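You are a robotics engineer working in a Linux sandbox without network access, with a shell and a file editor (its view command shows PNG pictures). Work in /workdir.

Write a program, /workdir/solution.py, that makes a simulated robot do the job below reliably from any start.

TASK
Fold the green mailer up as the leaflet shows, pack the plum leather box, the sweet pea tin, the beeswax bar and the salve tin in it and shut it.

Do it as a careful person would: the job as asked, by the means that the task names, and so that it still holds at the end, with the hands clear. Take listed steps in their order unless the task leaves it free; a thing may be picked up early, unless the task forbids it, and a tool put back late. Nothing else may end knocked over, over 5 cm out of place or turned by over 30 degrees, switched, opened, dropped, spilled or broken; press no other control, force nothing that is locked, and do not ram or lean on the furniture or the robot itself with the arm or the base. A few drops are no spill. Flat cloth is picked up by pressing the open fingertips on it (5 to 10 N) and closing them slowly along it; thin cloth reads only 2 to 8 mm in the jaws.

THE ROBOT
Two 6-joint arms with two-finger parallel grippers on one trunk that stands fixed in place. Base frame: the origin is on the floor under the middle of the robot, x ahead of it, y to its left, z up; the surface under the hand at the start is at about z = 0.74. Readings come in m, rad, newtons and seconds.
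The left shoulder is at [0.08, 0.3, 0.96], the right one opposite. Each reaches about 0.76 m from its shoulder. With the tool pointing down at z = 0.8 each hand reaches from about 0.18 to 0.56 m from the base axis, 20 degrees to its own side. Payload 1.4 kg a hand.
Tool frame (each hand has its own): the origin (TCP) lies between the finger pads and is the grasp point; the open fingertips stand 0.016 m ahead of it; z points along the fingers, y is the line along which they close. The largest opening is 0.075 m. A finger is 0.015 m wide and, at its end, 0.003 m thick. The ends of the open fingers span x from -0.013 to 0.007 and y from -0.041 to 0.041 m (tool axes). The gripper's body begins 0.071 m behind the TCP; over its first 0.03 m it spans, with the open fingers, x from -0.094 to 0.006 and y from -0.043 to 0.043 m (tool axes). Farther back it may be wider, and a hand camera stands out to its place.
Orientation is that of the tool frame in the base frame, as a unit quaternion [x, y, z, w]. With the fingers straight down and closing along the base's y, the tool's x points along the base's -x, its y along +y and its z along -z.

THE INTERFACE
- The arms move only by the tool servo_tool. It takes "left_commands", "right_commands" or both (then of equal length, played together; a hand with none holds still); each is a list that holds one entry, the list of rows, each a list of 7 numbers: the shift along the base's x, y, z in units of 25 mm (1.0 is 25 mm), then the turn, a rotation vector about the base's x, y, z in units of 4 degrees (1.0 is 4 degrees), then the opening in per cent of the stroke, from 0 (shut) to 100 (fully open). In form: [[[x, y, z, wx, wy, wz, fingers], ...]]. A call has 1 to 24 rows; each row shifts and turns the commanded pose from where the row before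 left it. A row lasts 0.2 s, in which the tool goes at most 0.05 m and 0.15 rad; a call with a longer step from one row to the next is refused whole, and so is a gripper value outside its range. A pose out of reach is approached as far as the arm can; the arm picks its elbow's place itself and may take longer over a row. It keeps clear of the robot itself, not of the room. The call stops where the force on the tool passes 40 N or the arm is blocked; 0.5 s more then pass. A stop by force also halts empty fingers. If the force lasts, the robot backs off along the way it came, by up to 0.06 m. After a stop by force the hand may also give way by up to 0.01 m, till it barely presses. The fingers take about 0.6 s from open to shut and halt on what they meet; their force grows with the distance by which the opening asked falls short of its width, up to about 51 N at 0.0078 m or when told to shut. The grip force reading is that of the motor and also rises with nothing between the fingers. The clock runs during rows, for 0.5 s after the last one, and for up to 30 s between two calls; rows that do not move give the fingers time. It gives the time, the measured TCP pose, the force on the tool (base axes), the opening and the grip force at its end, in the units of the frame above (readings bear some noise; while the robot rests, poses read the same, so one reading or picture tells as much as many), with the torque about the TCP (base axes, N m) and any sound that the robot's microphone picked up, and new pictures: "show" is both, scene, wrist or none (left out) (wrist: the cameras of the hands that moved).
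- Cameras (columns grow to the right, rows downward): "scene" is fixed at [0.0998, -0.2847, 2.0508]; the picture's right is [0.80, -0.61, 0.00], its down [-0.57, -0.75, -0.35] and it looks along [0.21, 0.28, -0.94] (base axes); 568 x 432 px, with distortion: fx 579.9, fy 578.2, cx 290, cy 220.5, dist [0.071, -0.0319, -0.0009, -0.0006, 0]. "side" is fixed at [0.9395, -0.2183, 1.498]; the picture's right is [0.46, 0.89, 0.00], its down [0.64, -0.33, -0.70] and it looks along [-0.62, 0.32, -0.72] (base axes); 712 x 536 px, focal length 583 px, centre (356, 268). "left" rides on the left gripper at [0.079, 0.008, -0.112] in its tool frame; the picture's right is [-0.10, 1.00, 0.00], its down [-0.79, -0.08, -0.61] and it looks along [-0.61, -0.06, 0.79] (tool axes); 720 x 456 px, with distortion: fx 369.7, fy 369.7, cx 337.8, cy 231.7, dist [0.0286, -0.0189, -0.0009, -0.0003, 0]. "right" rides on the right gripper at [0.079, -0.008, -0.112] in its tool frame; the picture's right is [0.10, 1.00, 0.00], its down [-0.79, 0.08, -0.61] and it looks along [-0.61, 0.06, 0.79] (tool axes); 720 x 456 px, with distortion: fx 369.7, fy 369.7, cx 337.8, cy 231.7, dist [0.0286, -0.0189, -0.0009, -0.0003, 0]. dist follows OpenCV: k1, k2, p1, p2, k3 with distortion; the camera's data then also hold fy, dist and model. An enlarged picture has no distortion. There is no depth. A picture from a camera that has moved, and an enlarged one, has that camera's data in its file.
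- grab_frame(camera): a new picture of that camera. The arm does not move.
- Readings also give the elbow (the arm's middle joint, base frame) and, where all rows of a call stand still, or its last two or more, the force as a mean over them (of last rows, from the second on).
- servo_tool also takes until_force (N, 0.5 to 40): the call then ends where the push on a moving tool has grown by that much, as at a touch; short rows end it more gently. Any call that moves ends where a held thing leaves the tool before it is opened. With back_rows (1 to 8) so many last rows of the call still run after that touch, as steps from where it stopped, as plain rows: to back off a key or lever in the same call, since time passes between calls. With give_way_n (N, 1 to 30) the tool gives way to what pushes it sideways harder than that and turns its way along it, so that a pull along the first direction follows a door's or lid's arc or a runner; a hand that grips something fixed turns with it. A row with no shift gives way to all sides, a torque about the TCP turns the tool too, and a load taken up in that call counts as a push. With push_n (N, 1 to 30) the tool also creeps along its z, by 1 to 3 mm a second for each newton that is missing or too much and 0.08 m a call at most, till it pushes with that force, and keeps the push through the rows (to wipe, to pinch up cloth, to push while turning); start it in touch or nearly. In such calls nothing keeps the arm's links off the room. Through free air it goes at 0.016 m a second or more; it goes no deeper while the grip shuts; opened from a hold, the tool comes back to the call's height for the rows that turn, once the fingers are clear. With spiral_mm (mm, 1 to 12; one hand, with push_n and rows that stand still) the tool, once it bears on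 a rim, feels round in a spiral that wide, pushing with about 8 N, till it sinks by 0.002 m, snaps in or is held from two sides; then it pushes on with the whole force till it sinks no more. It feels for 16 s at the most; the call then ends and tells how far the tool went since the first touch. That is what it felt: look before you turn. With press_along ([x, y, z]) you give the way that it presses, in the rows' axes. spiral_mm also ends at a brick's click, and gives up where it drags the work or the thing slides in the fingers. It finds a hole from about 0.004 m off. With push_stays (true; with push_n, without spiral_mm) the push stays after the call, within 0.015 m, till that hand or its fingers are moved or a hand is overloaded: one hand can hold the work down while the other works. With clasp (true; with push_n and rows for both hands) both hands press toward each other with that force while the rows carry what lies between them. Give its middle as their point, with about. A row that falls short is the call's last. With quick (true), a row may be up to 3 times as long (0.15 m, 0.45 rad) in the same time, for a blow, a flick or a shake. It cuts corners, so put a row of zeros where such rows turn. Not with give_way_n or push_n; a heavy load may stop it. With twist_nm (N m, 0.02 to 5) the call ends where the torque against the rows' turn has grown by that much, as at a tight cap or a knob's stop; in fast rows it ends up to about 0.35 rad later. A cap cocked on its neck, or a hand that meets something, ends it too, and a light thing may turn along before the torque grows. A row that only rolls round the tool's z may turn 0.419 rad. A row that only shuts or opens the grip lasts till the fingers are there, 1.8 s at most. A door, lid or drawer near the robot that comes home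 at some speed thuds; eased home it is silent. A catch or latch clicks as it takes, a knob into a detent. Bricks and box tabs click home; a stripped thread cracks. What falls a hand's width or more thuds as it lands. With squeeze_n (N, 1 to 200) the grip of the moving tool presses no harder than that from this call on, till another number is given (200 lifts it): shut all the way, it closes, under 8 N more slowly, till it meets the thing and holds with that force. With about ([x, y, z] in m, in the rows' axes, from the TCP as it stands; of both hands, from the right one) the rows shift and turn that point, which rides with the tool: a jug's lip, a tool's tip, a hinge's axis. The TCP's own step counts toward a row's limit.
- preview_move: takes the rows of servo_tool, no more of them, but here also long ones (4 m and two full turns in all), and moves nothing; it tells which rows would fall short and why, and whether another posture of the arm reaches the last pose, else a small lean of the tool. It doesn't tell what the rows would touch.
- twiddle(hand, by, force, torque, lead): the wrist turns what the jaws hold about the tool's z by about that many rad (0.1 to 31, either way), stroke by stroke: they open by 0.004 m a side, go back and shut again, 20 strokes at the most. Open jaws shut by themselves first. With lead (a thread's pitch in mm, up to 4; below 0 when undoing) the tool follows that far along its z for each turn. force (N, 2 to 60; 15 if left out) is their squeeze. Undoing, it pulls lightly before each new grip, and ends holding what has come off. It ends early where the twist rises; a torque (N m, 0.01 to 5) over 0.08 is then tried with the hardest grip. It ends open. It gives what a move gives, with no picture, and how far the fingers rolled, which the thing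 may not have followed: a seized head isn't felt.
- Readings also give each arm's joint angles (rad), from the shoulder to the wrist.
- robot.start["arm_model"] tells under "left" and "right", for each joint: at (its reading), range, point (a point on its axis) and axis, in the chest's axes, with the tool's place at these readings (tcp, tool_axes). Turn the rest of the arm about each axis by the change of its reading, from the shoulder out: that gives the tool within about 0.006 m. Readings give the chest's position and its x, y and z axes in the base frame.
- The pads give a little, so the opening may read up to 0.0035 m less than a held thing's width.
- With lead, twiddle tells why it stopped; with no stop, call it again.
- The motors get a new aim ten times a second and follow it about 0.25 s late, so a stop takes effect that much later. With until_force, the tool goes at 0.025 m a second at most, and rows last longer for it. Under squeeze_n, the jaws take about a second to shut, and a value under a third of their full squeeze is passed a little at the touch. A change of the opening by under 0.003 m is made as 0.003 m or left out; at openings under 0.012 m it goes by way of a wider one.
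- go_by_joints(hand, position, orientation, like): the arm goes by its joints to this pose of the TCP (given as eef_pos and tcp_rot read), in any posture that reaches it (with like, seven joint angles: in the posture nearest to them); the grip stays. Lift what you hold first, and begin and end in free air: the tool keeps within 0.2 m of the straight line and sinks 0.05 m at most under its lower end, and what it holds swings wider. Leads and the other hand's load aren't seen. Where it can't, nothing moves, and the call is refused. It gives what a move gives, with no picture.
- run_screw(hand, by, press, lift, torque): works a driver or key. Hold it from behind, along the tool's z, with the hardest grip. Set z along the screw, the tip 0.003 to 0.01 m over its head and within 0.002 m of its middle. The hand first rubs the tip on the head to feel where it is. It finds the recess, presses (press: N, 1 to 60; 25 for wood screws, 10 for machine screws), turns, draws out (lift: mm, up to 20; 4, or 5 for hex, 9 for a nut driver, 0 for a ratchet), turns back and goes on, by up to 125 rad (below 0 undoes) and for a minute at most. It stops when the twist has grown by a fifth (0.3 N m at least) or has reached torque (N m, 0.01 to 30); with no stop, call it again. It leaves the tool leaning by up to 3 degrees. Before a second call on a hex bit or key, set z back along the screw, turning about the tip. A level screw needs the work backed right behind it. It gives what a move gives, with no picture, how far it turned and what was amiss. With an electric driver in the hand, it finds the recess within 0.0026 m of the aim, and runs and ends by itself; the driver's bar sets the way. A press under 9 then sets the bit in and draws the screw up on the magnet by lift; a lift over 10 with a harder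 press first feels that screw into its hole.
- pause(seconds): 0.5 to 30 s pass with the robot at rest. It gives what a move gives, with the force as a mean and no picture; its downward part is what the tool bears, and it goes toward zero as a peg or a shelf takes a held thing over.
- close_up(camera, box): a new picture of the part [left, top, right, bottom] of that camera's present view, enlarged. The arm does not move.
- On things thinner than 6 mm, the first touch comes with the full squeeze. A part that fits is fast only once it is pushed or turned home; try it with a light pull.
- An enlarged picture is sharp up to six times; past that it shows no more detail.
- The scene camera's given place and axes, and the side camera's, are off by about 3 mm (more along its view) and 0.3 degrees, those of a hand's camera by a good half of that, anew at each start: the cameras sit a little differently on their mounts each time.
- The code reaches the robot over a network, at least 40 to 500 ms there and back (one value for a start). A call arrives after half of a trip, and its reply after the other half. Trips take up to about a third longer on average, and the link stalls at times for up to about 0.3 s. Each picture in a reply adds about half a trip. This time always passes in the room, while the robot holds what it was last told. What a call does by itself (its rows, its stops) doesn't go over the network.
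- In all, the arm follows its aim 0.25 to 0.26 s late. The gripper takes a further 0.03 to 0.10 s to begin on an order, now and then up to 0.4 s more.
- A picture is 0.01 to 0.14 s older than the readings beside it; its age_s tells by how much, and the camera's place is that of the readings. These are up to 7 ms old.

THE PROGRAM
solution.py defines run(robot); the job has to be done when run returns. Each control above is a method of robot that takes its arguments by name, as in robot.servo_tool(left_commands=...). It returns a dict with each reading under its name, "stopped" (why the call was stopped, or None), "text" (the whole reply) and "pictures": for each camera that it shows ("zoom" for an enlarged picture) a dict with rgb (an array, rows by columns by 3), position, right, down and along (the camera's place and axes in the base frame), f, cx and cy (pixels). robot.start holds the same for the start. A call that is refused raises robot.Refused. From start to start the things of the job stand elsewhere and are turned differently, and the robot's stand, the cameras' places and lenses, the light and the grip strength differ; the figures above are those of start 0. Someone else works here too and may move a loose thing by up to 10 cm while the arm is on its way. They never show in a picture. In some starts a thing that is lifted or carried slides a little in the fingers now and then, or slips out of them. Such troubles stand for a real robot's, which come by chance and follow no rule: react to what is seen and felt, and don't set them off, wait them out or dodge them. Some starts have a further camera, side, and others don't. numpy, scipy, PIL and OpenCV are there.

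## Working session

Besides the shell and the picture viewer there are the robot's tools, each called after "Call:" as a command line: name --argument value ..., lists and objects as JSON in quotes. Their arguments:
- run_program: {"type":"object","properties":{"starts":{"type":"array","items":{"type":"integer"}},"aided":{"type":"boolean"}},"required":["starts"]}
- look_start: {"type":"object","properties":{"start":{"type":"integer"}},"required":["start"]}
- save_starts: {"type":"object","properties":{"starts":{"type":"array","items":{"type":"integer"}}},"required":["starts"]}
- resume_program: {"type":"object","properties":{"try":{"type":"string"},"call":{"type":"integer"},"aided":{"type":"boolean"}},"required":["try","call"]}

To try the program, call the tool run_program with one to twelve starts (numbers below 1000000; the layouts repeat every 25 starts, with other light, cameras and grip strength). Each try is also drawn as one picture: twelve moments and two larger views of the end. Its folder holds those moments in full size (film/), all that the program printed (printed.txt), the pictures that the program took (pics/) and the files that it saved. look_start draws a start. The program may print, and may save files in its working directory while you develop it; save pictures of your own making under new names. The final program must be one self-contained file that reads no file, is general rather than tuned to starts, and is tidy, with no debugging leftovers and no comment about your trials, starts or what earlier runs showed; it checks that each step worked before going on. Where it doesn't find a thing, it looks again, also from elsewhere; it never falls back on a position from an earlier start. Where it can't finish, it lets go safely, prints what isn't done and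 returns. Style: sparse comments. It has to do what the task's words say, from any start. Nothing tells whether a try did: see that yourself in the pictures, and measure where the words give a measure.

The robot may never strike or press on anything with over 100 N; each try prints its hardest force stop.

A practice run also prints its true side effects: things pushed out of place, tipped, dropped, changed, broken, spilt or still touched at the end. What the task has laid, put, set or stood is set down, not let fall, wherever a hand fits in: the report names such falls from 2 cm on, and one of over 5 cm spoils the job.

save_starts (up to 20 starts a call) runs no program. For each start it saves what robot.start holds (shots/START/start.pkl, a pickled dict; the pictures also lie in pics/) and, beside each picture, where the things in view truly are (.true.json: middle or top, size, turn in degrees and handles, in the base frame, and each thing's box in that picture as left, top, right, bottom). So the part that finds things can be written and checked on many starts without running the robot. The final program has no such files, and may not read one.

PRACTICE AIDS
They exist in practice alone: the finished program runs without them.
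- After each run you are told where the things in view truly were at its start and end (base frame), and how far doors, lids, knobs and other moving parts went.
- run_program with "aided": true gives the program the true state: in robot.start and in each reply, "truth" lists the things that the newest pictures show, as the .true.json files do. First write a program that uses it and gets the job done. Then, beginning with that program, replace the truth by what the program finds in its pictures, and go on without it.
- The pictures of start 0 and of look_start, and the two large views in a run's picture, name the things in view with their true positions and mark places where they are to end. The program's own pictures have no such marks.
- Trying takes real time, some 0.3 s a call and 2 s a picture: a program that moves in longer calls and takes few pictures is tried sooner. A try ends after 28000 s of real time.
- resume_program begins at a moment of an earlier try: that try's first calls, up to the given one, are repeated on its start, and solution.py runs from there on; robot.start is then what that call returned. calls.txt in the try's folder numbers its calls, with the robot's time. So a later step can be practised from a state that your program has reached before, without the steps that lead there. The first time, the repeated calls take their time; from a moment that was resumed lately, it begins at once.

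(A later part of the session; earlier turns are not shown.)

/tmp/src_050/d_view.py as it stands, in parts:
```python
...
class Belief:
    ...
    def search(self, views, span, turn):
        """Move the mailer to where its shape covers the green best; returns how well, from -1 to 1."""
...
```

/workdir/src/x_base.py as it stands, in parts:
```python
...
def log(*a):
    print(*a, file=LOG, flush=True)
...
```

```bash
cd /workdir; cat src/b_model.py | sed -n 1,90p; cat pp.py; python3 pp.py 050_start200 3 500 495 499 503 507 509 514
```

```text
# The blank, in its own frame: origin under the middle of the floor, x toward the lid, y to the left.
CARD = 0.0028


class Panel:
    def __init__(self, parent, point, axis, outline, holes=()):
        self.parent, self.axis, self.point = parent, np.array(axis, float), mm(*point, 500 * CARD)
        self.rings = [np.array(ring, float) / 1000 for ring in (outline, *holes)]
        self.length = np.ptp(self.rings[0] @ self.axis[:2])
        hull = cv2.convexHull(np.array(outline, np.float32))[:, 0] / 1000
        sides = np.roll(hull, -1, 0) - hull
        self.walls = np.c_[sides[:, 1], -sides[:, 0]] / np.linalg.norm(sides, axis=1)[:, None]
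        self.limits = (self.walls * hull).sum(1)
        spots, normals = [], []
        for k, ring in enumerate(self.rings):
            ahead = np.roll(ring, -1, 0)
            sense = np.sign((ring[:, 0] * ahead[:, 1] - ring[:, 1] * ahead[:, 0]).sum()) * (-1 if k else 1)
            for a, b in zip(ring, ahead):
                n = int(round(np.linalg.norm(b - a) / 0.005))
                for t in (np.arange(n) + 0.5) / max(n, 1):
                    spots.append([*(a + t * (b - a)), 0])
                    normals.append(sense * unit([b[1] - a[1], a[0] - b[0], 0]))
        self.spots, self.normals = np.array(spots), np.array(normals)
        self.corners = np.r_[np.c_[hull, 0 * hull[:, 0]], self.spots[::5]] + CARD / 2 * EZ

    def beyond(self, flat):
        return (self.walls @ flat.T - self.limits[:, None]).max(0)


def make_panels():
    def both(half):
        return half + [(x, -y) for x, y in half[::-1]]

    def wide(half):
        return half + [(-x, y) for x, y in half[::-1]]

    slots = [[(a * 21.5, b * 98.8), (a * 49, b * 98.8), (a * 49, b * 104), (a * 21.5, b * 104)]
             for a in (1, -1) for b in (1, -1)]
    panels = {
        'floor': Panel(None, (0, 0), EZ, both([(-66.5, 108.2), (66.5, 108.2)]), slots),
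        'front': Panel('floor', (-66.5, 0), EY, both(
            [(-123.3, 2), (-124.8, 5.6), (-128.4, 9.5), (-134, 11.3), (-134, 105), (-66.5, 105)])),
        'back': Panel('floor', (66.5, 0), -EY, both([(66.5, 105), (134.2, 105)])),
        'lid': Panel('back', (134.2, 0), -EY, both([(134.2, 97.5), (263.5, 97.5)])),
        'tuck': Panel('lid', (263.5, 0), -EY, both(
            [(263.5, 91.8), (302, 91.8), (311, 90.3), (317.7, 86.5), (323.3, 78.8), (325, 70)]))}
    ear = [(70, 104.8), (70, 162.5), (73.5, 166.6), (116, 166.6), (129, 142.5), (131.3, 104.8)]
    for hand, s in SIDE.items():
        for name, parent, at, outline in (
                ('front ear', 'front', 104.8, [(-x, y) for x, y in ear]),
                ('back ear', 'back', 104.8, ear),
                ('outer', 'floor', 108.2, wide([(68, 108.2), (68, 176.3)])),
                ('top', hand + ' outer', 176.3, wide([(64, 176.3), (64, 183.1)])),
                ('inner', hand + ' top', 183.1, wide([(62.8, 183.1), (60.5, 248.3)])),
                ('wing', 'lid', 96, [(137, 96), (139, 106.5), (143, 115), (151, 126), (162.3, 136.3),
                                     (191.8, 155.2), (235.8, 155.2), (257.6, 96)])):
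            panels[f'{hand} {name}'] = Panel(parent, (0, s * at), s * EX, [(x, s * y) for x, y in outline])
    for name, panel in panels.items():
        outside = (panel.spots + 0.0007 * panel.normals)[:, :2]
        panel.cut = np.all([other.beyond(outside) > 0 for other in panels.values() if other is not panel], 0)
        panel.chain = [] if panel.parent is None else panels[panel.parent].chain + [name]
    return panels


PANELS = make_panels()
FOLDS = [name for name in PANELS if name != 'floor']


def panel_poses(M, angles):
    """Pose of each panel, from the floor's pose and the fold angles in degrees."""
    poses = {'floor': M}
    for name in FOLDS:
        panel = PANELS[name]
        poses[name] = poses[panel.parent] @ hinge(panel.point, panel.axis, rad(angles.get(name, 0)))
    return poses


def first_hit(eye, targets, poses, skip=None):
    """How far along each ray (1 at its target) the first panel lies."""
    nearest = np.full(len(targets), np.inf)
    for name, T in poses.items():
        if name != skip:
            start = (eye - T[:3, 3]) @ T[:3, :3]
            rays = (targets - eye) @ T[:3, :3]
            t = (np.clip(start[2], 0, CARD) - start[2]) / (rays[:, 2] + 1e-12)
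            hit = (t > 0) & (PANELS[name].beyond(start[:2] + t[:, None] * rays[:, :2]) < 0)
            nearest[hit] = np.minimum(nearest[hit], t[hit])
    return nearest
"""pp.py RUN COLS W call... : montage of the pictures that these calls took"""
import sys,glob,subprocess
run=sys.argv[1]; P=[p for p in sorted(glob.glob(f'runs/{run}/pics/*.png'),key=lambda p:int(p.split('/')[-1].split('_')[0])) if '/000_' not in p]
C=[int(l.split()[0]) for l in open(f'runs/{run}/calls.txt') if l[0].isdigit() and l.split()[-1] in('close_up','grab_frame')]
C=C[-len(P):]
F=[P[C.index(int(n))] for n in sys.argv[4:]]; print(len(C),len(P),F)
subprocess.run(['python3','mont.py',*sys.argv[2:4],*F])
252 252 ['runs/050_start200/pics/545_zoom.png', 'runs/050_start200/pics/550_zoom.png', 'runs/050_start200/pics/554_zoom.png', 'runs/050_start200/pics/558_zoom.png', 'runs/050_start200/pics/560_zoom.png', 'runs/050_start200/pics/565_right.png']
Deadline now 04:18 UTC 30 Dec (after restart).
Run 038: second side: walls stay 87 under first lock, top reaches 98. Pinch at z=38/30 N too weak to slide tabs -> pinch LOW (lean 40, tip z 20), no re-orientation (drags box 10 mm).
Lid plan: pack; hold by pressing side-wall top (bridge pose, tips y>=101); tuck pre-crease by pinch to ~112 (NOT more: its spring holds the lid); wings push to 160 at s=40,d=38; jaws straddle lid/tuck corner (tau 110 at lid 62), then press.
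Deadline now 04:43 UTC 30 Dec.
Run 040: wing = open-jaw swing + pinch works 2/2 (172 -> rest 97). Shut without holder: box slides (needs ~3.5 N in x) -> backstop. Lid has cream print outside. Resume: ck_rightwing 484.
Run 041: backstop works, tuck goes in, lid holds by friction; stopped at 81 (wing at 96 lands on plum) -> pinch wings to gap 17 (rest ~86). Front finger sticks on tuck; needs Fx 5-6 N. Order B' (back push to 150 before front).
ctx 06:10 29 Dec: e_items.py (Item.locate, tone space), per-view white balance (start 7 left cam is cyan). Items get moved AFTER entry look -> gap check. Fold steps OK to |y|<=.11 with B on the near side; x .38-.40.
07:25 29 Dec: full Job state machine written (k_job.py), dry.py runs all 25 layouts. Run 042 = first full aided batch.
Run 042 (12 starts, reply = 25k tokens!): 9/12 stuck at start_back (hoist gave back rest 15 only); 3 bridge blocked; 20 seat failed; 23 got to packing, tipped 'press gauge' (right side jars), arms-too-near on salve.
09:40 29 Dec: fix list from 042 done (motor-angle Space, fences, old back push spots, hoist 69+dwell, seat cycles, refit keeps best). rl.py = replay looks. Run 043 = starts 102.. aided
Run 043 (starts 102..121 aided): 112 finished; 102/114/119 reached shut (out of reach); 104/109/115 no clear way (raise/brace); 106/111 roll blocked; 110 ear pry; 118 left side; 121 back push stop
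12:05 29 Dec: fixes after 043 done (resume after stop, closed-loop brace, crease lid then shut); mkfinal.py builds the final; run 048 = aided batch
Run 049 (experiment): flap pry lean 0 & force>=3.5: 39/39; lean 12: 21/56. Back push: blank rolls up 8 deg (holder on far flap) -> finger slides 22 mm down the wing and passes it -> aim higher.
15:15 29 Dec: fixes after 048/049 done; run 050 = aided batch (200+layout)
```

View /workdir/pics/a.png

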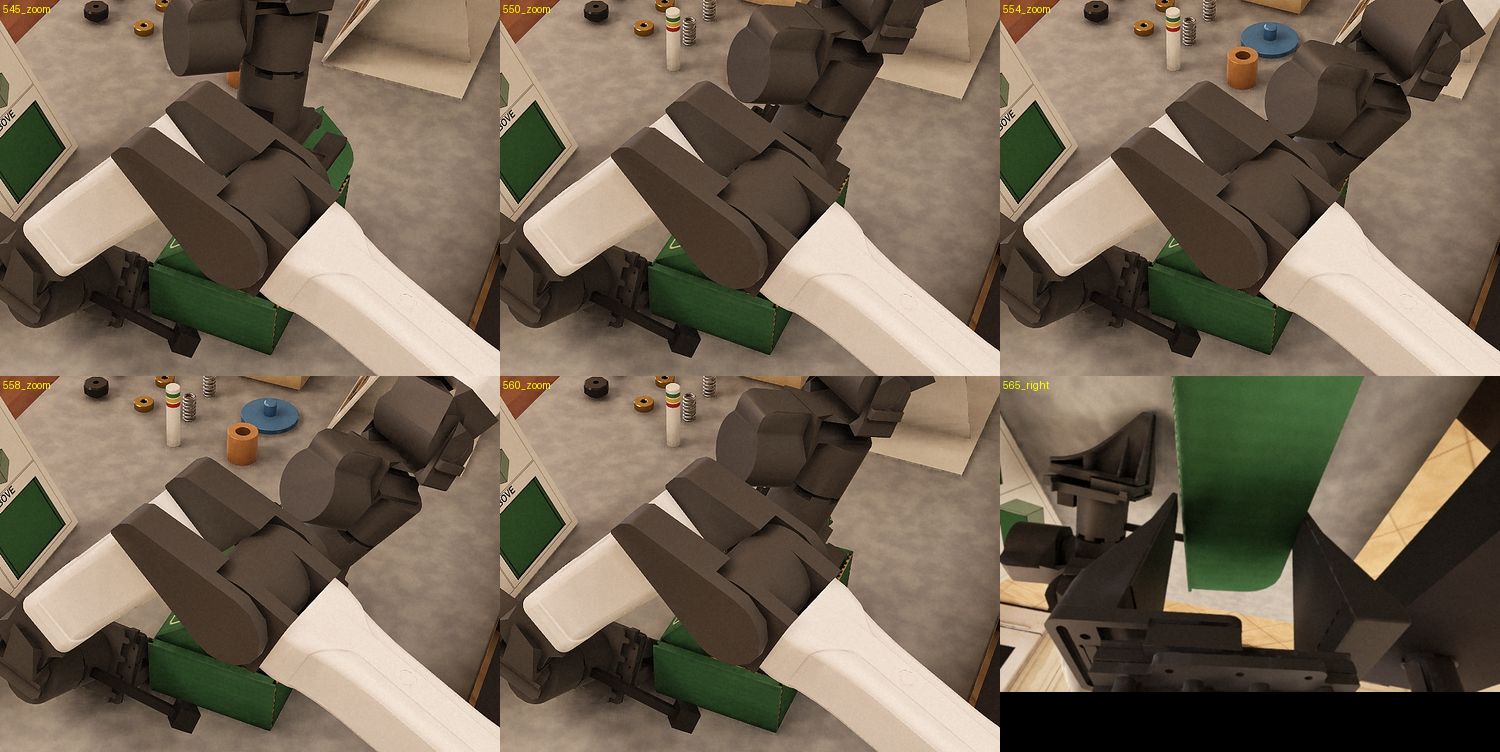

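```bash
cd /workdir; cat > sh1.py <<'E'
import re,sys
for run in sys.argv[1:]:
    on=False; row=''
    for l in open(f'runs/{run}/log.txt'):
        if l.startswith('STEP'):
            on='shut the lid' in l or 'press the lid' in l and ' 1 place' in l
            if on: print(run[-3:],l[5:24].strip())
            row=''
        elif on:
            m=re.match(r'\d+ \d+s ([lr]) (\[.*?\]) e(\[.*?\]) F(\[.*?\]) g(\d+)',l)
            if m: row=f"{m[1]} {m[2]} e{m[3]} g{m[5]}".replace(', ',',')
            if 'MID' in l or 'LOOK' in l:
                g=lambda k:(re.search(rf' {k}:(-?\d+\??)',l) or [0,'0'])[1]
                dM=re.search(r'dM (\[.*?\]) (\S+) (tilt\S+)?',l)
                s=f"lid {g('lid')} tuck {g('tuck')} w {g('Lwing')}/{g('Rwing')} dM {dM[1].replace(' ','')} {dM[2]} {dM[3] or ''}"
                if 'MID' in l: print('    ',row.ljust(36),s,end=' ')
                else: last=s
            if 'force' in l: print(re.search(r'\[.*?\]',l)[0].replace('  ',' '))
E
python3 sh1.py 050_start201 050_start205 050_start210 050_start211 | cut -c1-130
```

```text
201 30 shut the lid 1 p
     l [-26,-25,129] e[4,1,-2] g70        lid 43 tuck 94 w 89?/93 dM [3.0,-3.2] -0.1  [ 1.4 -0.1 -1.7]
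     l [-21,-24,122] e[6,2,-1] g61        lid 46 tuck 111 w 89?/93 dM [4.0,-3.1] -0.1  [ 2. -0. -1.]
     l [-21,-24,117] e[8,3,0] g58         lid 48 tuck 118 w 89?/93 dM [4.0,-3.1] -0.1  [ 2.2 -0.3 -1.4]
     l [-19,-25,112] e[11,3,1] g52        lid 47 tuck 125 w 89?/93 dM [4.0,-3.1] -0.1  [ 1.4 -0.3 -1.5]
     l [-16,-28,101] e[20,1,12] g56       lid 48 tuck 127 w 89?/93 dM [4.0,-3.1] -0.1  [ 0.5 -0.7 -4. ]
     l [-18,-29,96] e[25,-1,17] g57       lid 50 tuck 127 w 89?/93 dM [4.0,-3.1] -0.1  [ 0. -0.7 -5.4]
     l [-18,-28,93] e[26,-3,20] g57       lid 52 tuck 127 w 89?/93 dM [4.0,-3.1] -0.1  [ 0.6 -0.9 -7.1]
     l [-14,-27,110] e[38,-1,30] g68      lid 38 tuck 113 w 89?/93 dM [4.0,-4.1] -0.1  [ -2.7 -2.9 -14.3]
201 31 shut the lid 2 p
     l [1,-41,117] e[2,0,-7] g72          lid 46 tuck 108 w 89/93 dM [19.3,-2.9] 3.0  [1.5 0.5 0.4]
     l [15,-43,115] e[13,-2,-1] g62       lid 44 tuck 118 w 89?/93 dM [34.3,-2.3] 5.0  [ 0.5 0.4 -0.3]
     l [14,-43,112] e[20,-3,2] g56        lid 45 tuck 123 w 89?/93 dM [34.3,-2.3] 5.0  [-0.4 0.7 0.2]
     l [13,-42,109] e[23,-4,6] g54        lid 47 tuck 126 w 89?/93 dM [33.2,-1.4] 5.0  [-1.4 0.8 -0.8]
     l [8,-43,94] e[23,-6,17] g57         lid 55 tuck 124 w 89?/93 dM [33.2,-1.4] 5.0  [ 0.6 -0.3 -6. ]
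     l [10,-42,88] e[25,-6,21] g57        lid 59 tuck 125 w 89?/93 dM [33.2,-1.4] 5.0  [ 0.7 -0.5 -6.7]
     l [10,-41,84] e[26,-6,22] g57        lid 60 tuck 126 w 89?/93 dM [33.2,-1.4] 5.0  [ 1.1 -0.6 -7.2]
     l [-17,-40,68] e[8,0,-4] g70         lid 87 tuck 93 w 89?/93 dM [22.3,-2.8] 2.0  [-1.6 -0.1 -1.5]
201 32 press the lid ho
     l [-30,26,68] e[2,1,-3] g30          lid 91 tuck 89 w 89/93 dM [1.6,-3.4] -0.1  205 32 shut the lid 1 p
     r [-27,39,130] e[2,-1,-1] g70        lid 47 tuck 88 w 93/94? dM [-0.4,-0.8] 0.1  [ 2.1 0.6 -3.1]
     r [-25,37,121] e[2,-3,-3] g62        lid 50 tuck 105 w 93/94? dM [-0.4,-0.8] 0.1  [ 3.  0. -1.7]
     r [-22,38,117] e[4,-5,-3] g59        lid 53 tuck 115 w 93/94? dM [-0.4,-0.8] 0.1  [ 3.7 0.6 -1.8]
     r [-20,38,110] e[6,-7,-5] g53        lid 50 tuck 123 w 93/94? dM [-0.4,-0.8] 0.1  [ 2.5 0.2 -0.8]
     r [-13,42,99] e[17,-4,4] g57         lid 47 tuck 128 w 93/94? dM [-0.4,-0.8] 0.1  [ 0.3 0.4 -2.4]
     r [-14,43,98] e[25,-2,11] g57        lid 48 tuck 127 w 93/94? dM [-0.4,-0.8] 0.1  [-1.8 -0.1 -1.7]
     r [-16,44,95] e[29,0,14] g57         lid 50 tuck 127 w 93/94? dM [-0.4,-0.8] 0.1  [-2.1 0.1 -2.7]
     r [-17,44,106] e[35,3,25] g70        lid 37 tuck 116 w 93/94? dM [-9.4,-1.2] 0.1  [ -2.6  4.2 -11.5]
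205 33 shut the lid 2 p
     r [-44,41,127] e[4,0,-3] g70         lid 45 tuck 105 w 93/94 dM [-33.2,-9.4] -3.4  [ 1.7 -0. -2.2]
     r [-32,40,120] e[13,-1,-2] g61       lid 43 tuck 115 w 93/94? dM [-17.1,-10.0] -5.4  [ 0.8 -0.4 -0.4]
     r [-34,39,118] e[18,-2,1] g57        lid 45 tuck 118 w 93/94? dM [-16.1,-10.0] -5.4  [ 0.1 -0.3 0. ]
     r [-36,40,114] e[20,-2,4] g52        lid 48 tuck 122 w 93/94? dM [-16.1,-10.0] -5.4  [-0.5 -0.4 -0.3]
     r [-43,42,95] e[19,-1,10] g58        lid 57 tuck 118 w 93/94? dM [-16.1,-10.0] -5.4  [ 0.4 0.6 -3.2]
     r [-43,41,91] e[19,-1,12] g58        lid 60 tuck 118 w 93/94? dM [-16.1,-10.0] -5.4  [ 0.7 0.8 -3.8]
     r [-63,38,76] e[9,-2,-2] g70         lid 81 tuck 98 w 93/94? dM [-21.1,-11.1] -4.4  [-1.8 0.3 -2.3]
205 34 shut the lid 3 p
     r [-45,35,119] e[11,-5,-8] g73       lid 81 tuck 98 w 93/94? dM [-12.0,-13.0] -0.2  [ 0.1 0.4 -0.2]
     r [-37,34,113] e[17,-7,-6] g62       lid 81 tuck 98 w 93/94? dM [-12.0,-13.0] -0.2  [-0.5 -0.3 1.2]
     r [-47,37,112] e[17,-8,-6] g57       lid 81 tuck 98 w 93/94? dM [-12.0,-13.0] -0.2  [-0.5 -0.2 0.9]
     r [-49,38,107] e[17,-10,-6] g54      lid 81 tuck 98 w 93/94? dM [-12.0,-13.0] -0.2  [-0.6 -0.2 1.1]
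     r [-50,40,92] e[19,-9,1] g57         lid 86 tuck 93 w 93/94? dM [-12.0,-13.0] -0.2  [-1.3 -0.1 -0. ]
     r [-50,40,89] e[20,-9,3] g57         lid 88 tuck 91 w 93/94? dM [-12.0,-13.0] -0.2  [-1.1 0.2 -0.5]
     r [-89,27,65] e[-7,-13,-10] g70      lid 91 tuck 89 w 93/94? dM [-29.5,-8.8] 5.8  [ 0.6 0.9 -1.8]
205 35 press the lid ho
     r [-40,-28,68] e[-8,-3,-3] g30       lid 91 tuck 89 w 93?/94 dM [-31.0,-0.8] 0.2  210 33 shut the lid 1 p
     r [-29,39,131] e[0,-2,-1] g71        lid 45 tuck 86 w 90/94? dM [1.3,-2.8] 0.6  [ 2.1 0. -2.3]
     r [-26,38,124] e[1,-3,0] g61         lid 48 tuck 103 w 90/94? dM [1.3,-2.8] 0.6  [ 3.3 0.1 -2.2]
     r [-24,38,115] e[2,-5,-2] g57        lid 51 tuck 115 w 90/94? dM [1.3,-2.8] 0.6  [ 3.6 0.3 -2. ]
     r [-21,38,110] e[3,-7,-4] g54        lid 50 tuck 122 w 90/94? dM [1.3,-2.8] 0.6  [ 2.6 -0.1 -0.8]
     r [-11,43,101] e[16,-3,8] g58        lid 45 tuck 126 w 90/94? dM [1.3,-2.8] 0.6  [ 0.5 0.3 -3. ]
     r [-13,44,99] e[25,-1,15] g58        lid 46 tuck 125 w 90/94? dM [1.3,-2.8] 0.6  [-1.4 -0.1 -3. ]
     r [-15,44,97] e[29,2,20] g58         lid 48 tuck 125 w 90/94? dM [0.3,-2.8] -0.4  [-1.9 -0.1 -3.8]
     r [-19,47,106] e[33,6,25] g69        lid 34 tuck 116 w 90/94? dM [-11.8,-1.1] 0.6  [ -2.4  2.9 -10.8]
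210 34 shut the lid 2 p
     r [-29,7,119] e[-31,-18,-2] g70      lid 74 tuck 83 w 90/94 dM [58.7,-16.1] 4.2 tilt6 [ 6.4 1.9 -3.5]
     r [-14,-3,111] e[-18,-27,-2] g62     lid 80 tuck 79 w 90/94? dM [67.1,-22.6] 10.2 tilt11 [ 6.6 3.4 -5.6]
     r [-10,-7,101] e[-31,-51,-7] g58     lid 85 tuck 68 w 90/94? dM [69.2,-24.5] 12.2 tilt10 [ 9.7 5.9 -6.2]
     r [-7,-7,102] e[-34,-51,-5] g54      lid 85 tuck 67 w 90/94? dM [70.2,-24.4] 13.2 tilt10 [11.5 6.1 -8.9]
     r [-15,-22,69] e[-39,-65,-13] g58    lid 90 tuck 46 w 90/94? dM [79.4,-27.9] 18.2  [13.1 7.4 -9.8]
     r [-40,15,71] e[-17,-10,2] g71       lid 87 tuck 53 w 90/94? dM [79.3,-25.9] 18.2  [ 2.9 1.3 -7.2]
210 35 shut the lid 3 p
     r [-31,35,124] e[2,0,-5] g71         lid 55 tuck 74 w 90/94? dM [0.1,-2.5] 0.4  [1.5 0.1 0.3]
     r [-29,36,117] e[1,1,-5] g62         lid 59 tuck 98 w 90/94? dM [-0.1,-3.5] 0.4  [ 2.4 -0.1 -0.5]
     r [-27,35,114] e[1,0,-5] g59         lid 62 tuck 104 w 90/94? dM [-0.1,-3.5] 0.4 tilt1 [ 2.7 -0.1 -0.4]
     r [-26,34,109] e[0,-1,-6] g54        lid 68 tuck 107 w 90/94? dM [-0.1,-3.5] 0.4 tilt5 [ 1.9 -0.1 0.5]
     r [-33,33,85] e[-4,-3,-8] g57        lid 76 tuck 108 w 90/94? dM [1.6,-4.9] 1.4  [2.6 0.1 0.2]
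     r [-61,34,73] e[-3,0,-5] g70         lid 85 tuck 94 w 90/94? dM [1.6,-4.9] 1.4  [-0.4 -0.1 -1.3]
210 36 press the lid ho
211 27 shut the lid 1 p
     r [-31,25,126] e[-2,-1,-5] g71       lid 47 tuck 86 w 89/92? dM [0.9,-2.9] -0.1  [ 1.8 -0.1 -0.9]
     r [-28,24,118] e[0,-2,-5] g61        lid 50 tuck 102 w 89/92? dM [0.9,-2.9] -0.1  [ 2.9 0. -1.4]
     r [-22,24,114] e[2,-4,-6] g58        lid 51 tuck 114 w 89/92? dM [0.9,-2.9] -0.1  [ 3.1 0.2 -1.1]
     r [-22,25,109] e[2,-4,-8] g53        lid 50 tuck 120 w 89/92? dM [0.9,-2.9] -0.1  [ 2.8 0.1 -1.5]
     r [-14,29,101] e[12,-1,5] g56        lid 47 tuck 127 w 89/92? dM [0.9,-2.9] -0.1  [ 1.9 0.4 -4.2]
     r [-15,29,97] e[19,2,11] g57         lid 49 tuck 127 w 89/92? dM [0.9,-2.9] -0.1  [ 0.3 0.1 -4.5]
     r [-17,30,95] e[25,5,15] g57         lid 51 tuck 127 w 89/92? dM [0.9,-2.9] -0.1  [-0.4 -0. -5.5]
     r [-17,30,106] e[34,4,27] g71        lid 40 tuck 110 w 89/92? dM [-0.1,-2.9] -0.1  [ -1.8  2.5 -15.7]
211 28 press the lid ho
```

```bash
cd /workdir; ls -d runs/04[0-9]* | tr '\n' ' '; echo; for r in runs/04[04567]*; do echo $r; head -3 $r/log.txt | cut -c1-150; grep -E "^END" $r/log.txt; done; cat lidsim.py; cat t2.py; grep -n "STIFFNESS\|FRICTION" src/a_core.py src/e_motion.py | head
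```

```text
runs/040_start22 runs/041_start22 runs/042_start0 runs/042_start1 runs/042_start13 runs/042_start16 runs/042_start17 runs/042_start20 runs/042_start22 runs/042_start23 runs/042_start3 runs/042_start5 runs/042_start7 runs/042_start8 runs/043_start102 runs/043_start104 runs/043_start106 runs/043_start109 runs/043_start110 runs/043_start111 runs/043_start112 runs/043_start114 runs/043_start115 runs/043_start118 runs/043_start119 runs/043_start121 runs/044_start0 runs/044_start1 runs/044_start2 runs/044_start3 runs/044_start4 runs/044_start5 runs/044_start6 runs/044_start7 runs/046_start0 runs/047_start1 runs/048_start104 runs/048_start106 runs/048_start109 runs/048_start110 runs/048_start118 runs/048_start121 runs/048_start125 runs/048_start126 runs/048_start133 runs/048_start145 runs/048_start148 runs/048_start149 runs/049_start104 runs/049_start106 runs/049_start109 runs/049_start110 runs/049_start118 runs/049_start121 runs/049_start125 runs/049_start126 runs/049_start133 runs/049_start149 
runs/040_start22
   wing left 0 (36, 0)
433 812s l [122, 144, 119] e[-1, 1, -4] F[0, 0, 1] g66  
   LOOK [88, 81] 434 812s dM [0.2, 0.6] 0.3  Lbe:90? Lfe:90? Linner:90? Louter:90? Ltop:90 Rbe:90 Rfe:90 Rinner:90 Router:90 Rtop:90 back:89 front:89 
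END 05:20:27 cpu 22
runs/044_start0
wall clock 11:20:32
END 11:23:46 cpu 2
END 11:23:46 cpu 2
runs/044_start1
wall clock 11:20:32
END 11:24:09 cpu 2
END 11:24:09 cpu 2
runs/044_start2
wall clock 11:22:08
END 11:25:39 cpu 2
END 11:25:39 cpu 2
runs/044_start3
wall clock 11:20:32
END 11:24:02 cpu 2
END 11:24:02 cpu 2
runs/044_start4
wall clock 11:21:59
END 11:24:45 cpu 2
END 11:24:45 cpu 2
runs/044_start5
wall clock 11:21:56
END 11:24:34 cpu 2
END 11:24:34 cpu 2
runs/044_start6
wall clock 11:20:32
END 11:22:58 cpu 2
END 11:22:58 cpu 2
runs/044_start7
wall clock 11:22:08
END 11:24:32 cpu 2
END 11:24:32 cpu 2
runs/046_start0
begin 12:01:03
end 12:01:18
runs/047_start1
begin 12:02:30
end 12:02:49
exec(open('/workdir/dry.py').read().replace("__name__=='__main__'","0"))
import cmath, math
def dot(a,b): return a.real*b.real+a.imag*b.imag
class World:
    def __init__(s,w,hand,rng,lid,tuck,mu=None):
        s.hand=hand; s.x=np.r_[w.arms[hand].path,rad(lid),rad(tuck),w.arms[hand].aim.gap]
        s.M=w.belief.M@pose(p=rng.normal(0,1,3)*mm(3.5,0,2.5)); s.belief=w.belief
        s.mu=mu or rng.uniform(.45,.9); s.mc=rng.uniform(.3,.5); s.k=rng.uniform(.9,1.45); s.ff=rng.uniform(.6,1.4,6)
        s.top=np.array([lid/.58+12 if lid>3 else 12,tuck/.58+12]); s.qc=s.x[:6].copy(); s.gap=s.x[8]; s.maxT=0
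        s.off=inv(s.M)
    def crease(s,i,a):
        a=deg(a); top=max(s.top[i],a); rest=.58*(top-12); y=s.k*(.195,.184)[i]*(.75+top/400)*.87
        return y*(a-rest)/(top-rest), (y/(top-rest)*57.3 if a<s.top[i] else .02)
    def solve(s,qc,gap):
        x0=s.x.copy(); x=s.x; hand=s.hand
        T,points,axes=joint_frames(hand,x[:6]); Tt=s.off@s.belief.tool(hand,x[:6]); B=Tt@inv(T)
        points=apply(B,points); axes=axes@B[:3,:3].T
        fr=np.r_[(FRICTION+FRICTION_RISE*np.abs(loads(hand,x[:6],np.zeros(3))))*STIFFNESS*s.ff,.022*s.k,.022*s.k,.001]
        low=.006*np.sign(-Tt[2,0])*min(abs(Tt[2,0])/.1,1)
        F=[]
        for j in (1,-1):
            ends=[]
            for z in (.0145,-.05):
                P=apply(Tt,(low,j*(x[8]/2+.0015),z)); J=np.cross(axes,P-points); J=J[:,0]+1j*J[:,2]
                ends.append((complex(P[0],P[2]),np.r_[J,0,0,j*complex(Tt[0,1],Tt[2,1])/2]))
            F.append(ends)
        Z=np.zeros(9,complex); wall=[(complex(-.0665,.0677),Z),(complex(-.0665,0),Z)]
        d=s.last*.8 if hasattr(s,'last') else np.zeros(9); mem=getattr(s,'mem',{}); f0=getattr(s,'f0',np.zeros(9)); kf=fr/.0004
        for it in range(25):
            new={}
            x=x0+d; L,A=x[6],x[6]+x[7]; H=complex(.0665,.0691)
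            E=H+.1293j*cmath.exp(1j*L); P=E+.0601j*cmath.exp(1j*A)
            JE=Z.copy(); JE[6]=1j*(E-H); JP=Z.copy(); JP[6]=1j*(P-H); JP[7]=1j*(P-E)
            lid,tuck=[(H,Z),(E,JE)],[(E,JE),(P,JP)]
            fs=[[(p+J@d,J) for p,J in f] for f in F]
            K=np.zeros((9,9)); g=np.zeros(9)
            g[:6]=STIFFNESS*(qc-x[:6]); K[range(6),range(6)]=STIFFNESS
            g[8]=2e4*(gap-x[8]); K[8,8]=2e4
            for i in (0,1):
                t,k=s.crease(i,x[6+i]); g[6+i]-=t; K[6+i,6+i]+=k
            g[6]+=.018*math.sin(L)
            tr=f0+kf*d; ff=np.clip(tr,-fr,fr); g-=ff; K[range(9),range(9)]+=np.where(tr==ff,kf,kf*fr/np.abs(tr+1e-12)*.5)
            s.con=[]
            tests=[(f[0],seg,s.mu,n) for f in fs for seg,n in((lid,'lid'),(tuck,'tuck'))]+[(v,f,s.mu,n) for f in fs for v,n in((lid[1],'corner'),(tuck[1],'tip'))]
            tests+=[(tuck[1],wall,s.mc,'wall'),(wall[0],tuck,s.mc,'rim')]
            for key,((p,Jp),((a,Ja),(b,Jb)),mu,name) in enumerate(tests):
                t=min(max(dot(p-a,b-a)/abs(b-a)**2,0),1); v=p-(a+t*(b-a)); pen=.0029-abs(v)
                if pen>-.0003:
                    n=v/abs(v); J=(Jp-Ja-t*(Jb-Ja))/n; Jn,Jt=J.real,J.imag
                    N=max(pen,0)*4000; tr=mem.get(key,0)+3000*(Jt@d); ft=min(max(tr,-mu*N),mu*N); new[key]=ft
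                    ct=3000 if ft==tr else 3000*abs(ft/tr)
                    g+=N*Jn-ft*Jt; K+=(4000 if pen>0 else 400)*np.outer(Jn,Jn)+ct*np.outer(Jt,Jt)
                    if N>.1: s.con.append(f"{name}{t*abs(b-a)*1000:.0f}:{N:.1f}/{ft:.1f}")
            if x[6]>rad(90): g[6]-=50*(x[6]-rad(90)); K[6,6]+=50
            e=np.linalg.solve(K,g); big=np.abs(e).max(); d=d+e*min(1,.003/big) if big else d
            if big<2e-5: break
        s.x=x0+d; s.last=d; s.mem=new; s.it=it; s.g=g; s.tipf=[f[0][0] for f in fs]; s.f0=ff; s.top=np.maximum(s.top,deg(s.x[6:8])); s.P=P
    def run(s,poses,gaps):
        for T,gap in zip([*poses,*[poses[-1]]*2],[*gaps,*[gaps[-1]]*2]):
            qc=solve_joints(s.hand,T); n=max(3,int(np.abs(qc-s.qc).max()/.004))
            for k in range(1,n+1): s.solve(s.qc+(qc-s.qc)*k/n,s.gap+(gap-s.gap)*k/n)
            s.qc,s.gap=qc,gap
FLEX=FLEX*0; BACKLASH=BACKLASH*0; WRIST_LAG=WRIST_LAG*0
class Sim(Dry):
    world=None
    def move(s,paths,step=.025,turn=.11,rest=0,**k):
        if not s.world: return super().move(paths,step,turn,rest,**k)
        (h,path),=paths.items(); a=s.arms[h]; l,at=spread(a.aim,path,step,turn); n=int(np.ceil(l))
        aims=[at(min(k/n,1)) for k in range(1,n+rest+2)]; s.t+=.2*len(aims)+.8
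        s.world.run(a.follow(aims),[x.gap for x in aims]); a.q=s.world.x[:6].copy(); a.gap=aims[-1].gap
    def report(s):
        W=s.world; a=s.arms[W.hand]
        log('   L,T',deg(W.x[6:8]).round(),'e',((a.T-a.aim.T)[:3,3]@s.M[:3,:3]*1000).round(),'tip',np.round(W.P*1000),W.con)
    def begin(s,plan):
        p=super().begin(plan)
        if s.state: s.world=World(s,plan.hand,s.rng,*s.state); s.move({plan.hand:[Aim(shifted(plan.entry.T,-.002*EZ),plan.entry.gap)]})
        return p
    state=None
import copy
BASE={}
def setup(run,lid,tuck):
    if (run,lid,tuck) not in BASE:
        w=Sim.restore(None,run); w.rng=None; w.let_go()
        w.backstop(best_plan((w.plan_backstop(h) for h in HANDS[::1 if '104' in run else -1]),'b',0))
        put(w,lid=lid+6*(lid>0),tuck=tuck); BASE[run,lid,tuck]=w
    w=copy.deepcopy(BASE[run,lid,tuck]); return w
def plan_of(w):
    return best_plan((w.plan_shut(OTHER[w.holding],slope) for slope in (15,25,35)),'lid',0)
def trials(lid,tuck,n=12,runs=('048_start104/ck_33.pkl','048_start126/ck_33.pkl'),seed=0):
    out=[]
    for run in runs:
        w=setup(run,lid,tuck); plan=plan_of(w); w.alone(plan.hand,plan.entry)
        for k in range(n//len(runs)):
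            v=copy.deepcopy(w); v.rng=np.random.default_rng(seed+k+100*len(out)); v.state=(lid,tuck); t=v.t
            try: v.shut(plan)
            except Failure as e: log(e)
            W=v.world; out.append((round(deg(W.x[6])),round(W.top[1]),W.P.real>-.066 and W.P.imag<.064,round(W.mu,2),round(v.t-t)))
    print((lid,tuck),'in',sum(o[2] for o in out),'/',len(out),' '.join(f"{'' if o[2] else '!'}L{o[0]}T{o[1]}" for o in out),'t',np.mean([o[4] for o in out]),flush=True)
exec(open('/workdir/lidsim.py').read())
for cfg in sys.argv[2:]:
    exec(cfg); print(cfg)
    for st in eval(sys.argv[1]): trials(*st,12)
src/a_core.py:94:STIFFNESS = np.array([80, 80, 80, 10, 10, 10.0])
src/a_core.py:128:    return np.cross(axes, tip - points) @ np.asarray(push, float) / STIFFNESS
src/e_motion.py:4:FRICTION, FRICTION_RISE = mm(6.3, 9.5, 1, 9, 9, 9), mm(1.5, 1.6, 3.5, 6, 9, 6)
src/e_motion.py:13:    return weight - give(hand, q, push, contact) * STIFFNESS
src/e_motion.py:66:        return q, self.wanted + self.way * (FRICTION + FRICTION_RISE * np.abs(load)) + self.trim + give(self.hand, q, aim.push, self.contact)
```

```bash
cd /workdir; cat src/e_motion.py; sed -n 1,75p src/c_space.py
```

```text
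FLEX, BACKLASH = mm(1.3, 1.3, 1.3, 9, 14, 10), mm(2.7, 0.7, 0, 2.2, 1.8, 1.8)
FRICTION, FRICTION_RISE = mm(6.3, 9.5, 1, 9, 9, 9), mm(1.5, 1.6, 3.5, 6, 9, 6)
WRIST_LAG = np.array([0, 0, 0, 0.8, 0.8, 0.8])


def loads(hand, q, push, contact=TIP):
    """Torque on each joint from the arm's weight and from the fingertips' push."""
    T, points, axes = joint_frames(hand, q)
    masses = ((1.4, points[1:3].mean(0), 2), (1.0, points[2:4].mean(0), 3), (0.45, points[4], 4), (0.9, apply(T, (-0.03, 0, -0.09)), 6))
    weight = sum(9.81 * mass * np.cross(centre - points, axes)[:, 2] * (np.arange(6) < joints) for mass, centre, joints in masses)
    return weight - give(hand, q, push, contact) * STIFFNESS


def slack(load, way):
    """How far each link stands from where its motor reads."""
    return FLEX * load + BACKLASH * np.clip(4 * load - way * np.maximum(1 - np.abs(4 * load), 0), -1, 1)


class Aim:
    """A wanted true tool pose, with the jaws' opening and the force that the fingertips are to exert."""

    def __init__(self, T, gap=None, push=(0, 0, 0), rows=0.01):
        self.T, self.gap, self.push, self.rows = T, gap, np.array(push, float), rows


class Arm:
    """Turns wanted poses into commands that allow for the joints' offsets, friction and softness."""

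    contact = TIP

    def __init__(self, hand, reading, belief):
        self.hand, self.belief = hand, belief
        self.read(reading)
        self.restart(STROKE)

    def read(self, reading):
        self.q = np.delete(reading[self.hand + '_joint angles'], 2)
        self.gap = reading[self.hand + '_finger_gap']
        self.force = np.array(reading[self.hand + '_ft_force'])

    def restart(self, gap):
        self.way, self.trim, self.push = np.zeros(6), np.zeros(6), np.zeros(3)
        self.wanted, self.path = self.q, self.links
        self.sent, self.aim = joint_frames(self.hand, self.q)[0], Aim(self.T, gap)

    @property
    def links(self):
        return self.q + slack(loads(self.hand, self.q, self.push, self.contact), self.way)

    @property
    def T(self):
        return self.belief.tool(self.hand, self.links)

    def command(self, aim):
        """The joint angles that are wanted, and those to be asked for."""
        free = self.belief.joints(self.hand, aim.T)
        q = np.clip(free, Q_MIN + 0.02, Q_MAX - 0.02)
        if np.any(q != free):
            aim = Aim(self.belief.tool(self.hand, q), aim.gap, aim.push)
        moved, load = q - self.path, loads(self.hand, q, aim.push, self.contact)
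        self.way = np.clip(self.way + moved / 0.002, -1, 1)
        self.trim = self.trim * np.exp(-np.abs(moved) / 0.03)
        self.path, self.wanted, self.aim, self.push = q, q - slack(load, self.way), aim, aim.push
        return q, self.wanted + self.way * (FRICTION + FRICTION_RISE * np.abs(load)) + self.trim + give(self.hand, q, aim.push, self.contact)

    def correct(self):
        """Lean on each joint that has stuck short of its place."""
        miss = self.wanted - self.q
        off = np.abs(miss) > np.array([1.5, 1.5, 1.5, 3, 3, 8]) / 1000
        turned = off & (np.sign(miss) != self.way)
        self.trim = np.where(turned, 0, self.trim + off * np.clip(miss, -0.012, 0.012))
        self.way = np.where(off, np.sign(miss), self.way)

    def follow(self, aims):
        """The poses to ask for, with a lead for the wrist, which lags behind the other joints."""
        first = self.path
        path, asked = (np.array(part) for part in zip(*map(self.command, aims)))
        path = np.vstack([first, path, path[-1]])
        asked += WRIST_LAG * (path[2:] - path[:-2]) / 2
        return joint_frames(self.hand, np.clip(asked, Q_MIN + 0.01, Q_MAX - 0.01))[0]

    def rows_to(self, T, gap, n):
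        rows, self.sent = [row(self.sent, T, gap, n)] * n, T
        return rows


def row(A, B, gap, parts=1):
    shift, turn = (B[:3, 3] - A[:3, 3]) / 0.025, deg(rotvec(B[:3, :3] @ A[:3, :3].T)) / 4
    return [float(v) for v in (*shift / parts, *turn / parts, np.clip(100 * gap / STROKE, 0, 100))]


def spread(last, path, step, turn):
    """One aim a row along a list of aims, at an even pace."""
    aims = [last]
    for aim in path:
        aims.append(Aim(aim.T, aims[-1].gap if aim.gap is None else aim.gap, aim.push, aim.rows))
    lengths = [max(d / step, a / turn, np.linalg.norm(A.push - B.push) / 8, B.rows)
               for A, B in zip(aims, aims[1:]) for d, a in [distance(A.T, B.T)]]
    marks = np.r_[0, np.cumsum(lengths)]

    def at(share):
        k = min(np.searchsorted(marks, share * marks[-1] - 1e-9), len(lengths))
        A, B, t = aims[k - 1], aims[k], (share * marks[-1] - marks[k - 1]) / lengths[k - 1]
        return Aim(between(A.T, B.T, t), A.gap + t * (B.gap - A.gap), A.push + t * (B.push - A.push))

    return marks[-1], at


class Rig:
    def __init__(self, robot):
        self.robot, self.belief, self.clicks = robot, Belief(), 0
        self.arms = {hand: Arm(hand, robot.start, self.belief) for hand in HANDS}

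    def call(self, control, **arguments):
        reply = getattr(self.robot, control)(**arguments)
        self.clicks += ''.join(re.findall('heard:.*', reply['text'])).count('click')
        if 'left_joint angles' in reply:
            for arm in self.arms.values():
                arm.read(reply)
        return reply

    def move(self, paths, step=0.025, turn=0.11, rest=0, carrying=False, **options):
        """Take the hands together along their lists of aims."""
        saved = {hand: dict(vars(arm)) for hand, arm in self.arms.items()}
        paths = {hand: spread(self.arms[hand].aim, path, step, turn) for hand, path in paths.items()}
        count = int(np.ceil(max(length for length, _ in paths.values())))
        aims = {hand: [at(min(k / count, 1)) for k in range(1, count + rest + 2)] for hand, (_, at) in paths.items()}
        asked = {hand: self.arms[hand].follow(aims[hand]) for hand in paths}
        rows, sent, gaps = self.cut_up(asked, {hand: [aim.gap for aim in aims[hand]] for hand in paths})
        if not self.allowed(sent, saved):
            for hand, arm in self.arms.items():
                vars(arm).update(saved[hand])
            raise TooNear('the arms would come too near each other')
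        done = 0
        while done < len(sent['left']):
            reply = self.call('servo_tool', **{hand + '_commands': [r[done:done + 24]] for hand, r in rows.items()}, **options)
            if not carrying and 'left the tool' in (reply['stopped'] or ''):
                done = min(done + int(re.search(r'\d+', reply['stopped'])[0]), len(sent['left']) - 1)
                self.resume(paths)
                for hand in paths:
                    self.arms[hand].sent = joint_frames(hand, self.arms[hand].q)[0]
                rows, sent, gaps = self.cut_up({hand: sent[hand][done:] for hand in paths}, {hand: gaps[hand][done:] for hand in paths})
                done = 0
            elif reply['stopped'] or 'out of reach' in reply['text']:
                for hand in paths:
                    self.realign(hand)
                if reply['stopped']:
                    self.resume(paths)
                raise Stopped(f"a hand was held up ({reply['stopped'] or 'out of reach'})")
            else:
                done += 24

    def cut_up(self, asked, gaps):
        """Rows that are short enough, with the poses and openings that they lead to."""
        rows, sent, openings = {hand: [] for hand in asked}, {hand: [] for hand in HANDS}, {hand: [] for hand in asked}
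        for k in range(max(map(len, asked.values()))):
            n = int(np.ceil(max(max(d / 0.049, a / 0.148, 1) for hand in asked for d, a in [distance(self.arms[hand].sent, asked[hand][k])])))
            for hand in asked:
                rows[hand] += self.arms[hand].rows_to(asked[hand][k], gaps[hand][k], n)
                openings[hand] += [gaps[hand][k]] * n
            for hand, arm in self.arms.items():
                sent[hand] += [arm.sent] * n
        return rows, {hand: np.array(poses) for hand, poses in sent.items()}, openings

    def allowed(self, sent, saved):
        """Where the way is tight, ask the robot whether it would follow it."""
        balls = {hand: body(hand, solve_joints(hand, poses), self.arms[hand].aim.gap, COARSE) for hand, poses in sent.items()}
        room = apart(*balls.values())
        for X, radii in balls.values():
            room = np.minimum(room, stand_room(X, radii))
        tight = [k for k in np.argsort(room)[:8] if room[k] < 0.022]
        if not tight:
            return True
        rows = {}
        for hand, poses in sent.items():
            picked = [saved[hand]['sent'], *poses[sorted({*tight, *range(0, max(tight), len(poses) // 15 + 1)})]]
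            rows[hand + '_commands'] = [[row(A, B, self.arms[hand].aim.gap) for A, B in zip(picked, picked[1:])]]
        return 'fall short' not in self.call('preview_move', **rows)['text']

    def realign(self, hand):
        """Make the place where a hand has stopped its commanded one."""
        arm = self.arms[hand]
        T = joint_frames(hand, arm.q)[0]
        with suppress(self.robot.Refused):
            self.call('go_by_joints', hand=hand, position=T[:3, 3].tolist(), orientation=Rot.from_matrix(T[:3, :3]).as_quat().tolist())
        arm.restart(arm.aim.gap)
        arm.sent = T

    def resume(self, moved):
        """A stop also ends the press of the hand that stood still; let it press again."""
        for hand in set(HANDS) - set(moved):
            aim = self.arms[hand].aim
            self.realign(hand)
            if aim.push.any():
                self.move({hand: [Aim(aim.T, aim.gap, aim.push, 3)]})

    def settle(self, hands, within=0.002, tries=2):
        for _ in range(tries):
            late = [hand for hand in hands if distance(self.arms[hand].T, self.arms[hand].aim.T)[0] > within]
            if not late:
                return
            for hand in late:
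                self.arms[hand].correct()
            self.move({hand: [self.arms[hand].aim] for hand in late})


def finger_balls():
    """Rows of x, y (outward from the pad), z and radius in mm."""
    balls = []
    for z, r, n in ((14.5, 1.5, 3), (8, 2, 3), (0, 2.4, 4), (-10, 3, 5), (-22, 5, 5), (-36, 8, 5), (-52, 11, 5), (-64, 12, 5)):
        slant = max(-94, -6 - (16 - z) * 88 / 73)
        for t in np.linspace(0, 1, n):
            thick = max(min(r, 3), r * (1 - 0.4 * t))
            balls.append((6 - r + t * (slant + 1.5 * thick - 6 + r), thick, z, thick))
    return balls


def tool_balls(hand, finger, rail, links):
    """Centres of the hand's balls, the radii of these and of the links' balls, and the jaw that carries each."""
    eye = np.array([90, 8 * SIDE[hand], -122])
    balls = [(x, jaw * y, z, r, jaw) for x, y, z, r in finger for jaw in (1, -1)]
    balls += [(*ball, 0) for ball in rail]
    balls += [(-44, 0, -115, 32, 0), (-44, 0, -140, 33, 0), (-44, 0, -170, 42, 0), (*eye, 20, 0)]
    balls += [(*(eye * (t, t, 1)), 10, 0) for t in (0, 0.22, 0.44, 0.66)]
    balls = np.array(balls, float)
    return balls[:, :3] / 1000, np.r_[balls[:, 3], links] / 1000, balls[:, 4]


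FINE = {hand: tool_balls(hand, finger_balls(),
                         [(x, y, -86, 15) for x in (-79, -56, -32, -9) for y in (-28, 0, 28)]
                         + [(x, y, -78, 7) for x in (-87, -1) for y in (-36, 36)],
                         (41, 42, 41, 35, 35, 35, 52, 52, 46, 38, 38, 38)) for hand in HANDS}
COARSE = {hand: tool_balls(hand, [(-3, 2, 4, 13), (-17, 5, -22, 24), (-14, 10, -55, 25), (-48, 9, -50, 24), (-81, 11, -64, 19)],
                           [(x, y, -85, 28) for x in (-74, -14) for y in (-23, 23)],
                           (40, 45, 50, 42, 35, 35, 54, 85, 46, 38, 38, 38)) for hand in HANDS}


def body(hand, q, gap, model):
    """Centres and radii of balls that cover the hand and the arm, for several sets of joint angles."""
    centres, radii, jaws = model[hand]
    centres = centres + np.outer(jaws * gap / 2, EY)
    T, points, axes = joint_frames(hand, np.reshape(q, (-1, 6)))
    _, shoulder, elbow, top, wrist, _ = points.transpose(1, 0, 2)
    knee = elbow + (top - elbow) * 0.29 + np.cross(top - elbow, axes[:, 1]) * 0.175
    links = [wrist + 0.063 * SIDE[hand] * axes[:, 4], (wrist + top) / 2] + [top + t * (knee - top) for t in (0, 0.24, 0.48, 0.72, 1)]
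    links += [(knee + elbow) / 2] + [elbow + t * (shoulder - elbow) for t in (0, 0.25, 0.5, 0.75)]
    tool = centres @ T[:, :3, :3].transpose(0, 2, 1) + T[:, None, :3, 3]
    return np.concatenate([tool, np.stack(links, 1)], 1), radii


def box_distance(X, T, half):
    beyond = np.abs(apply(inv(T), X)) - half
    return np.linalg.norm(np.maximum(beyond, 0), axis=-1) + np.minimum(beyond.max(-1), 0)


STAND = [(pose(p=(0.025, 0, 0.82)), mm(135, 440, 30)), (pose(p=(0.025, 0, 0.85)), mm(138, 160, 18)),
         (pose(p=(-0.1, 0, 1.2)), mm(40, 40, 400))]
MARGINS = np.r_[np.clip(0.14 * np.linalg.norm(FINE['left'][0] - TIP, axis=1) - 0.003, -0.002, 0.014), np.full(12, 0.016)]
ARM_MARGIN, STAND_MARGIN = 0.026, 0.016
TIGHT = 100


def stand_room(X, radii):
    return np.min([(box_distance(X[:, :-3], *box) - radii[:-3]).min(1) for box in STAND], 0)


def apart(left, right):
    (X, a), (Y, b) = left, right
    return (np.linalg.norm(X[:, :, None] - Y[:, None], axis=-1) - a[:, None] - b).min((1, 2))


def overlap(X, radii, others):
    flat, (centres, sizes) = X.reshape(-1, 3).astype(np.float32), (np.float32(part) for part in others)
    room = np.sqrt(np.abs((flat ** 2).sum(1) + (centres ** 2).sum(1)[:, None] - 2 * centres @ flat.T)) - sizes[:, None]
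    return (radii - room.min(0).reshape(X.shape[:2])).max(1)


class Space:
    """What a hand keeps clear of: the table, panels, boxes, the robot's stand and the other arm.
```

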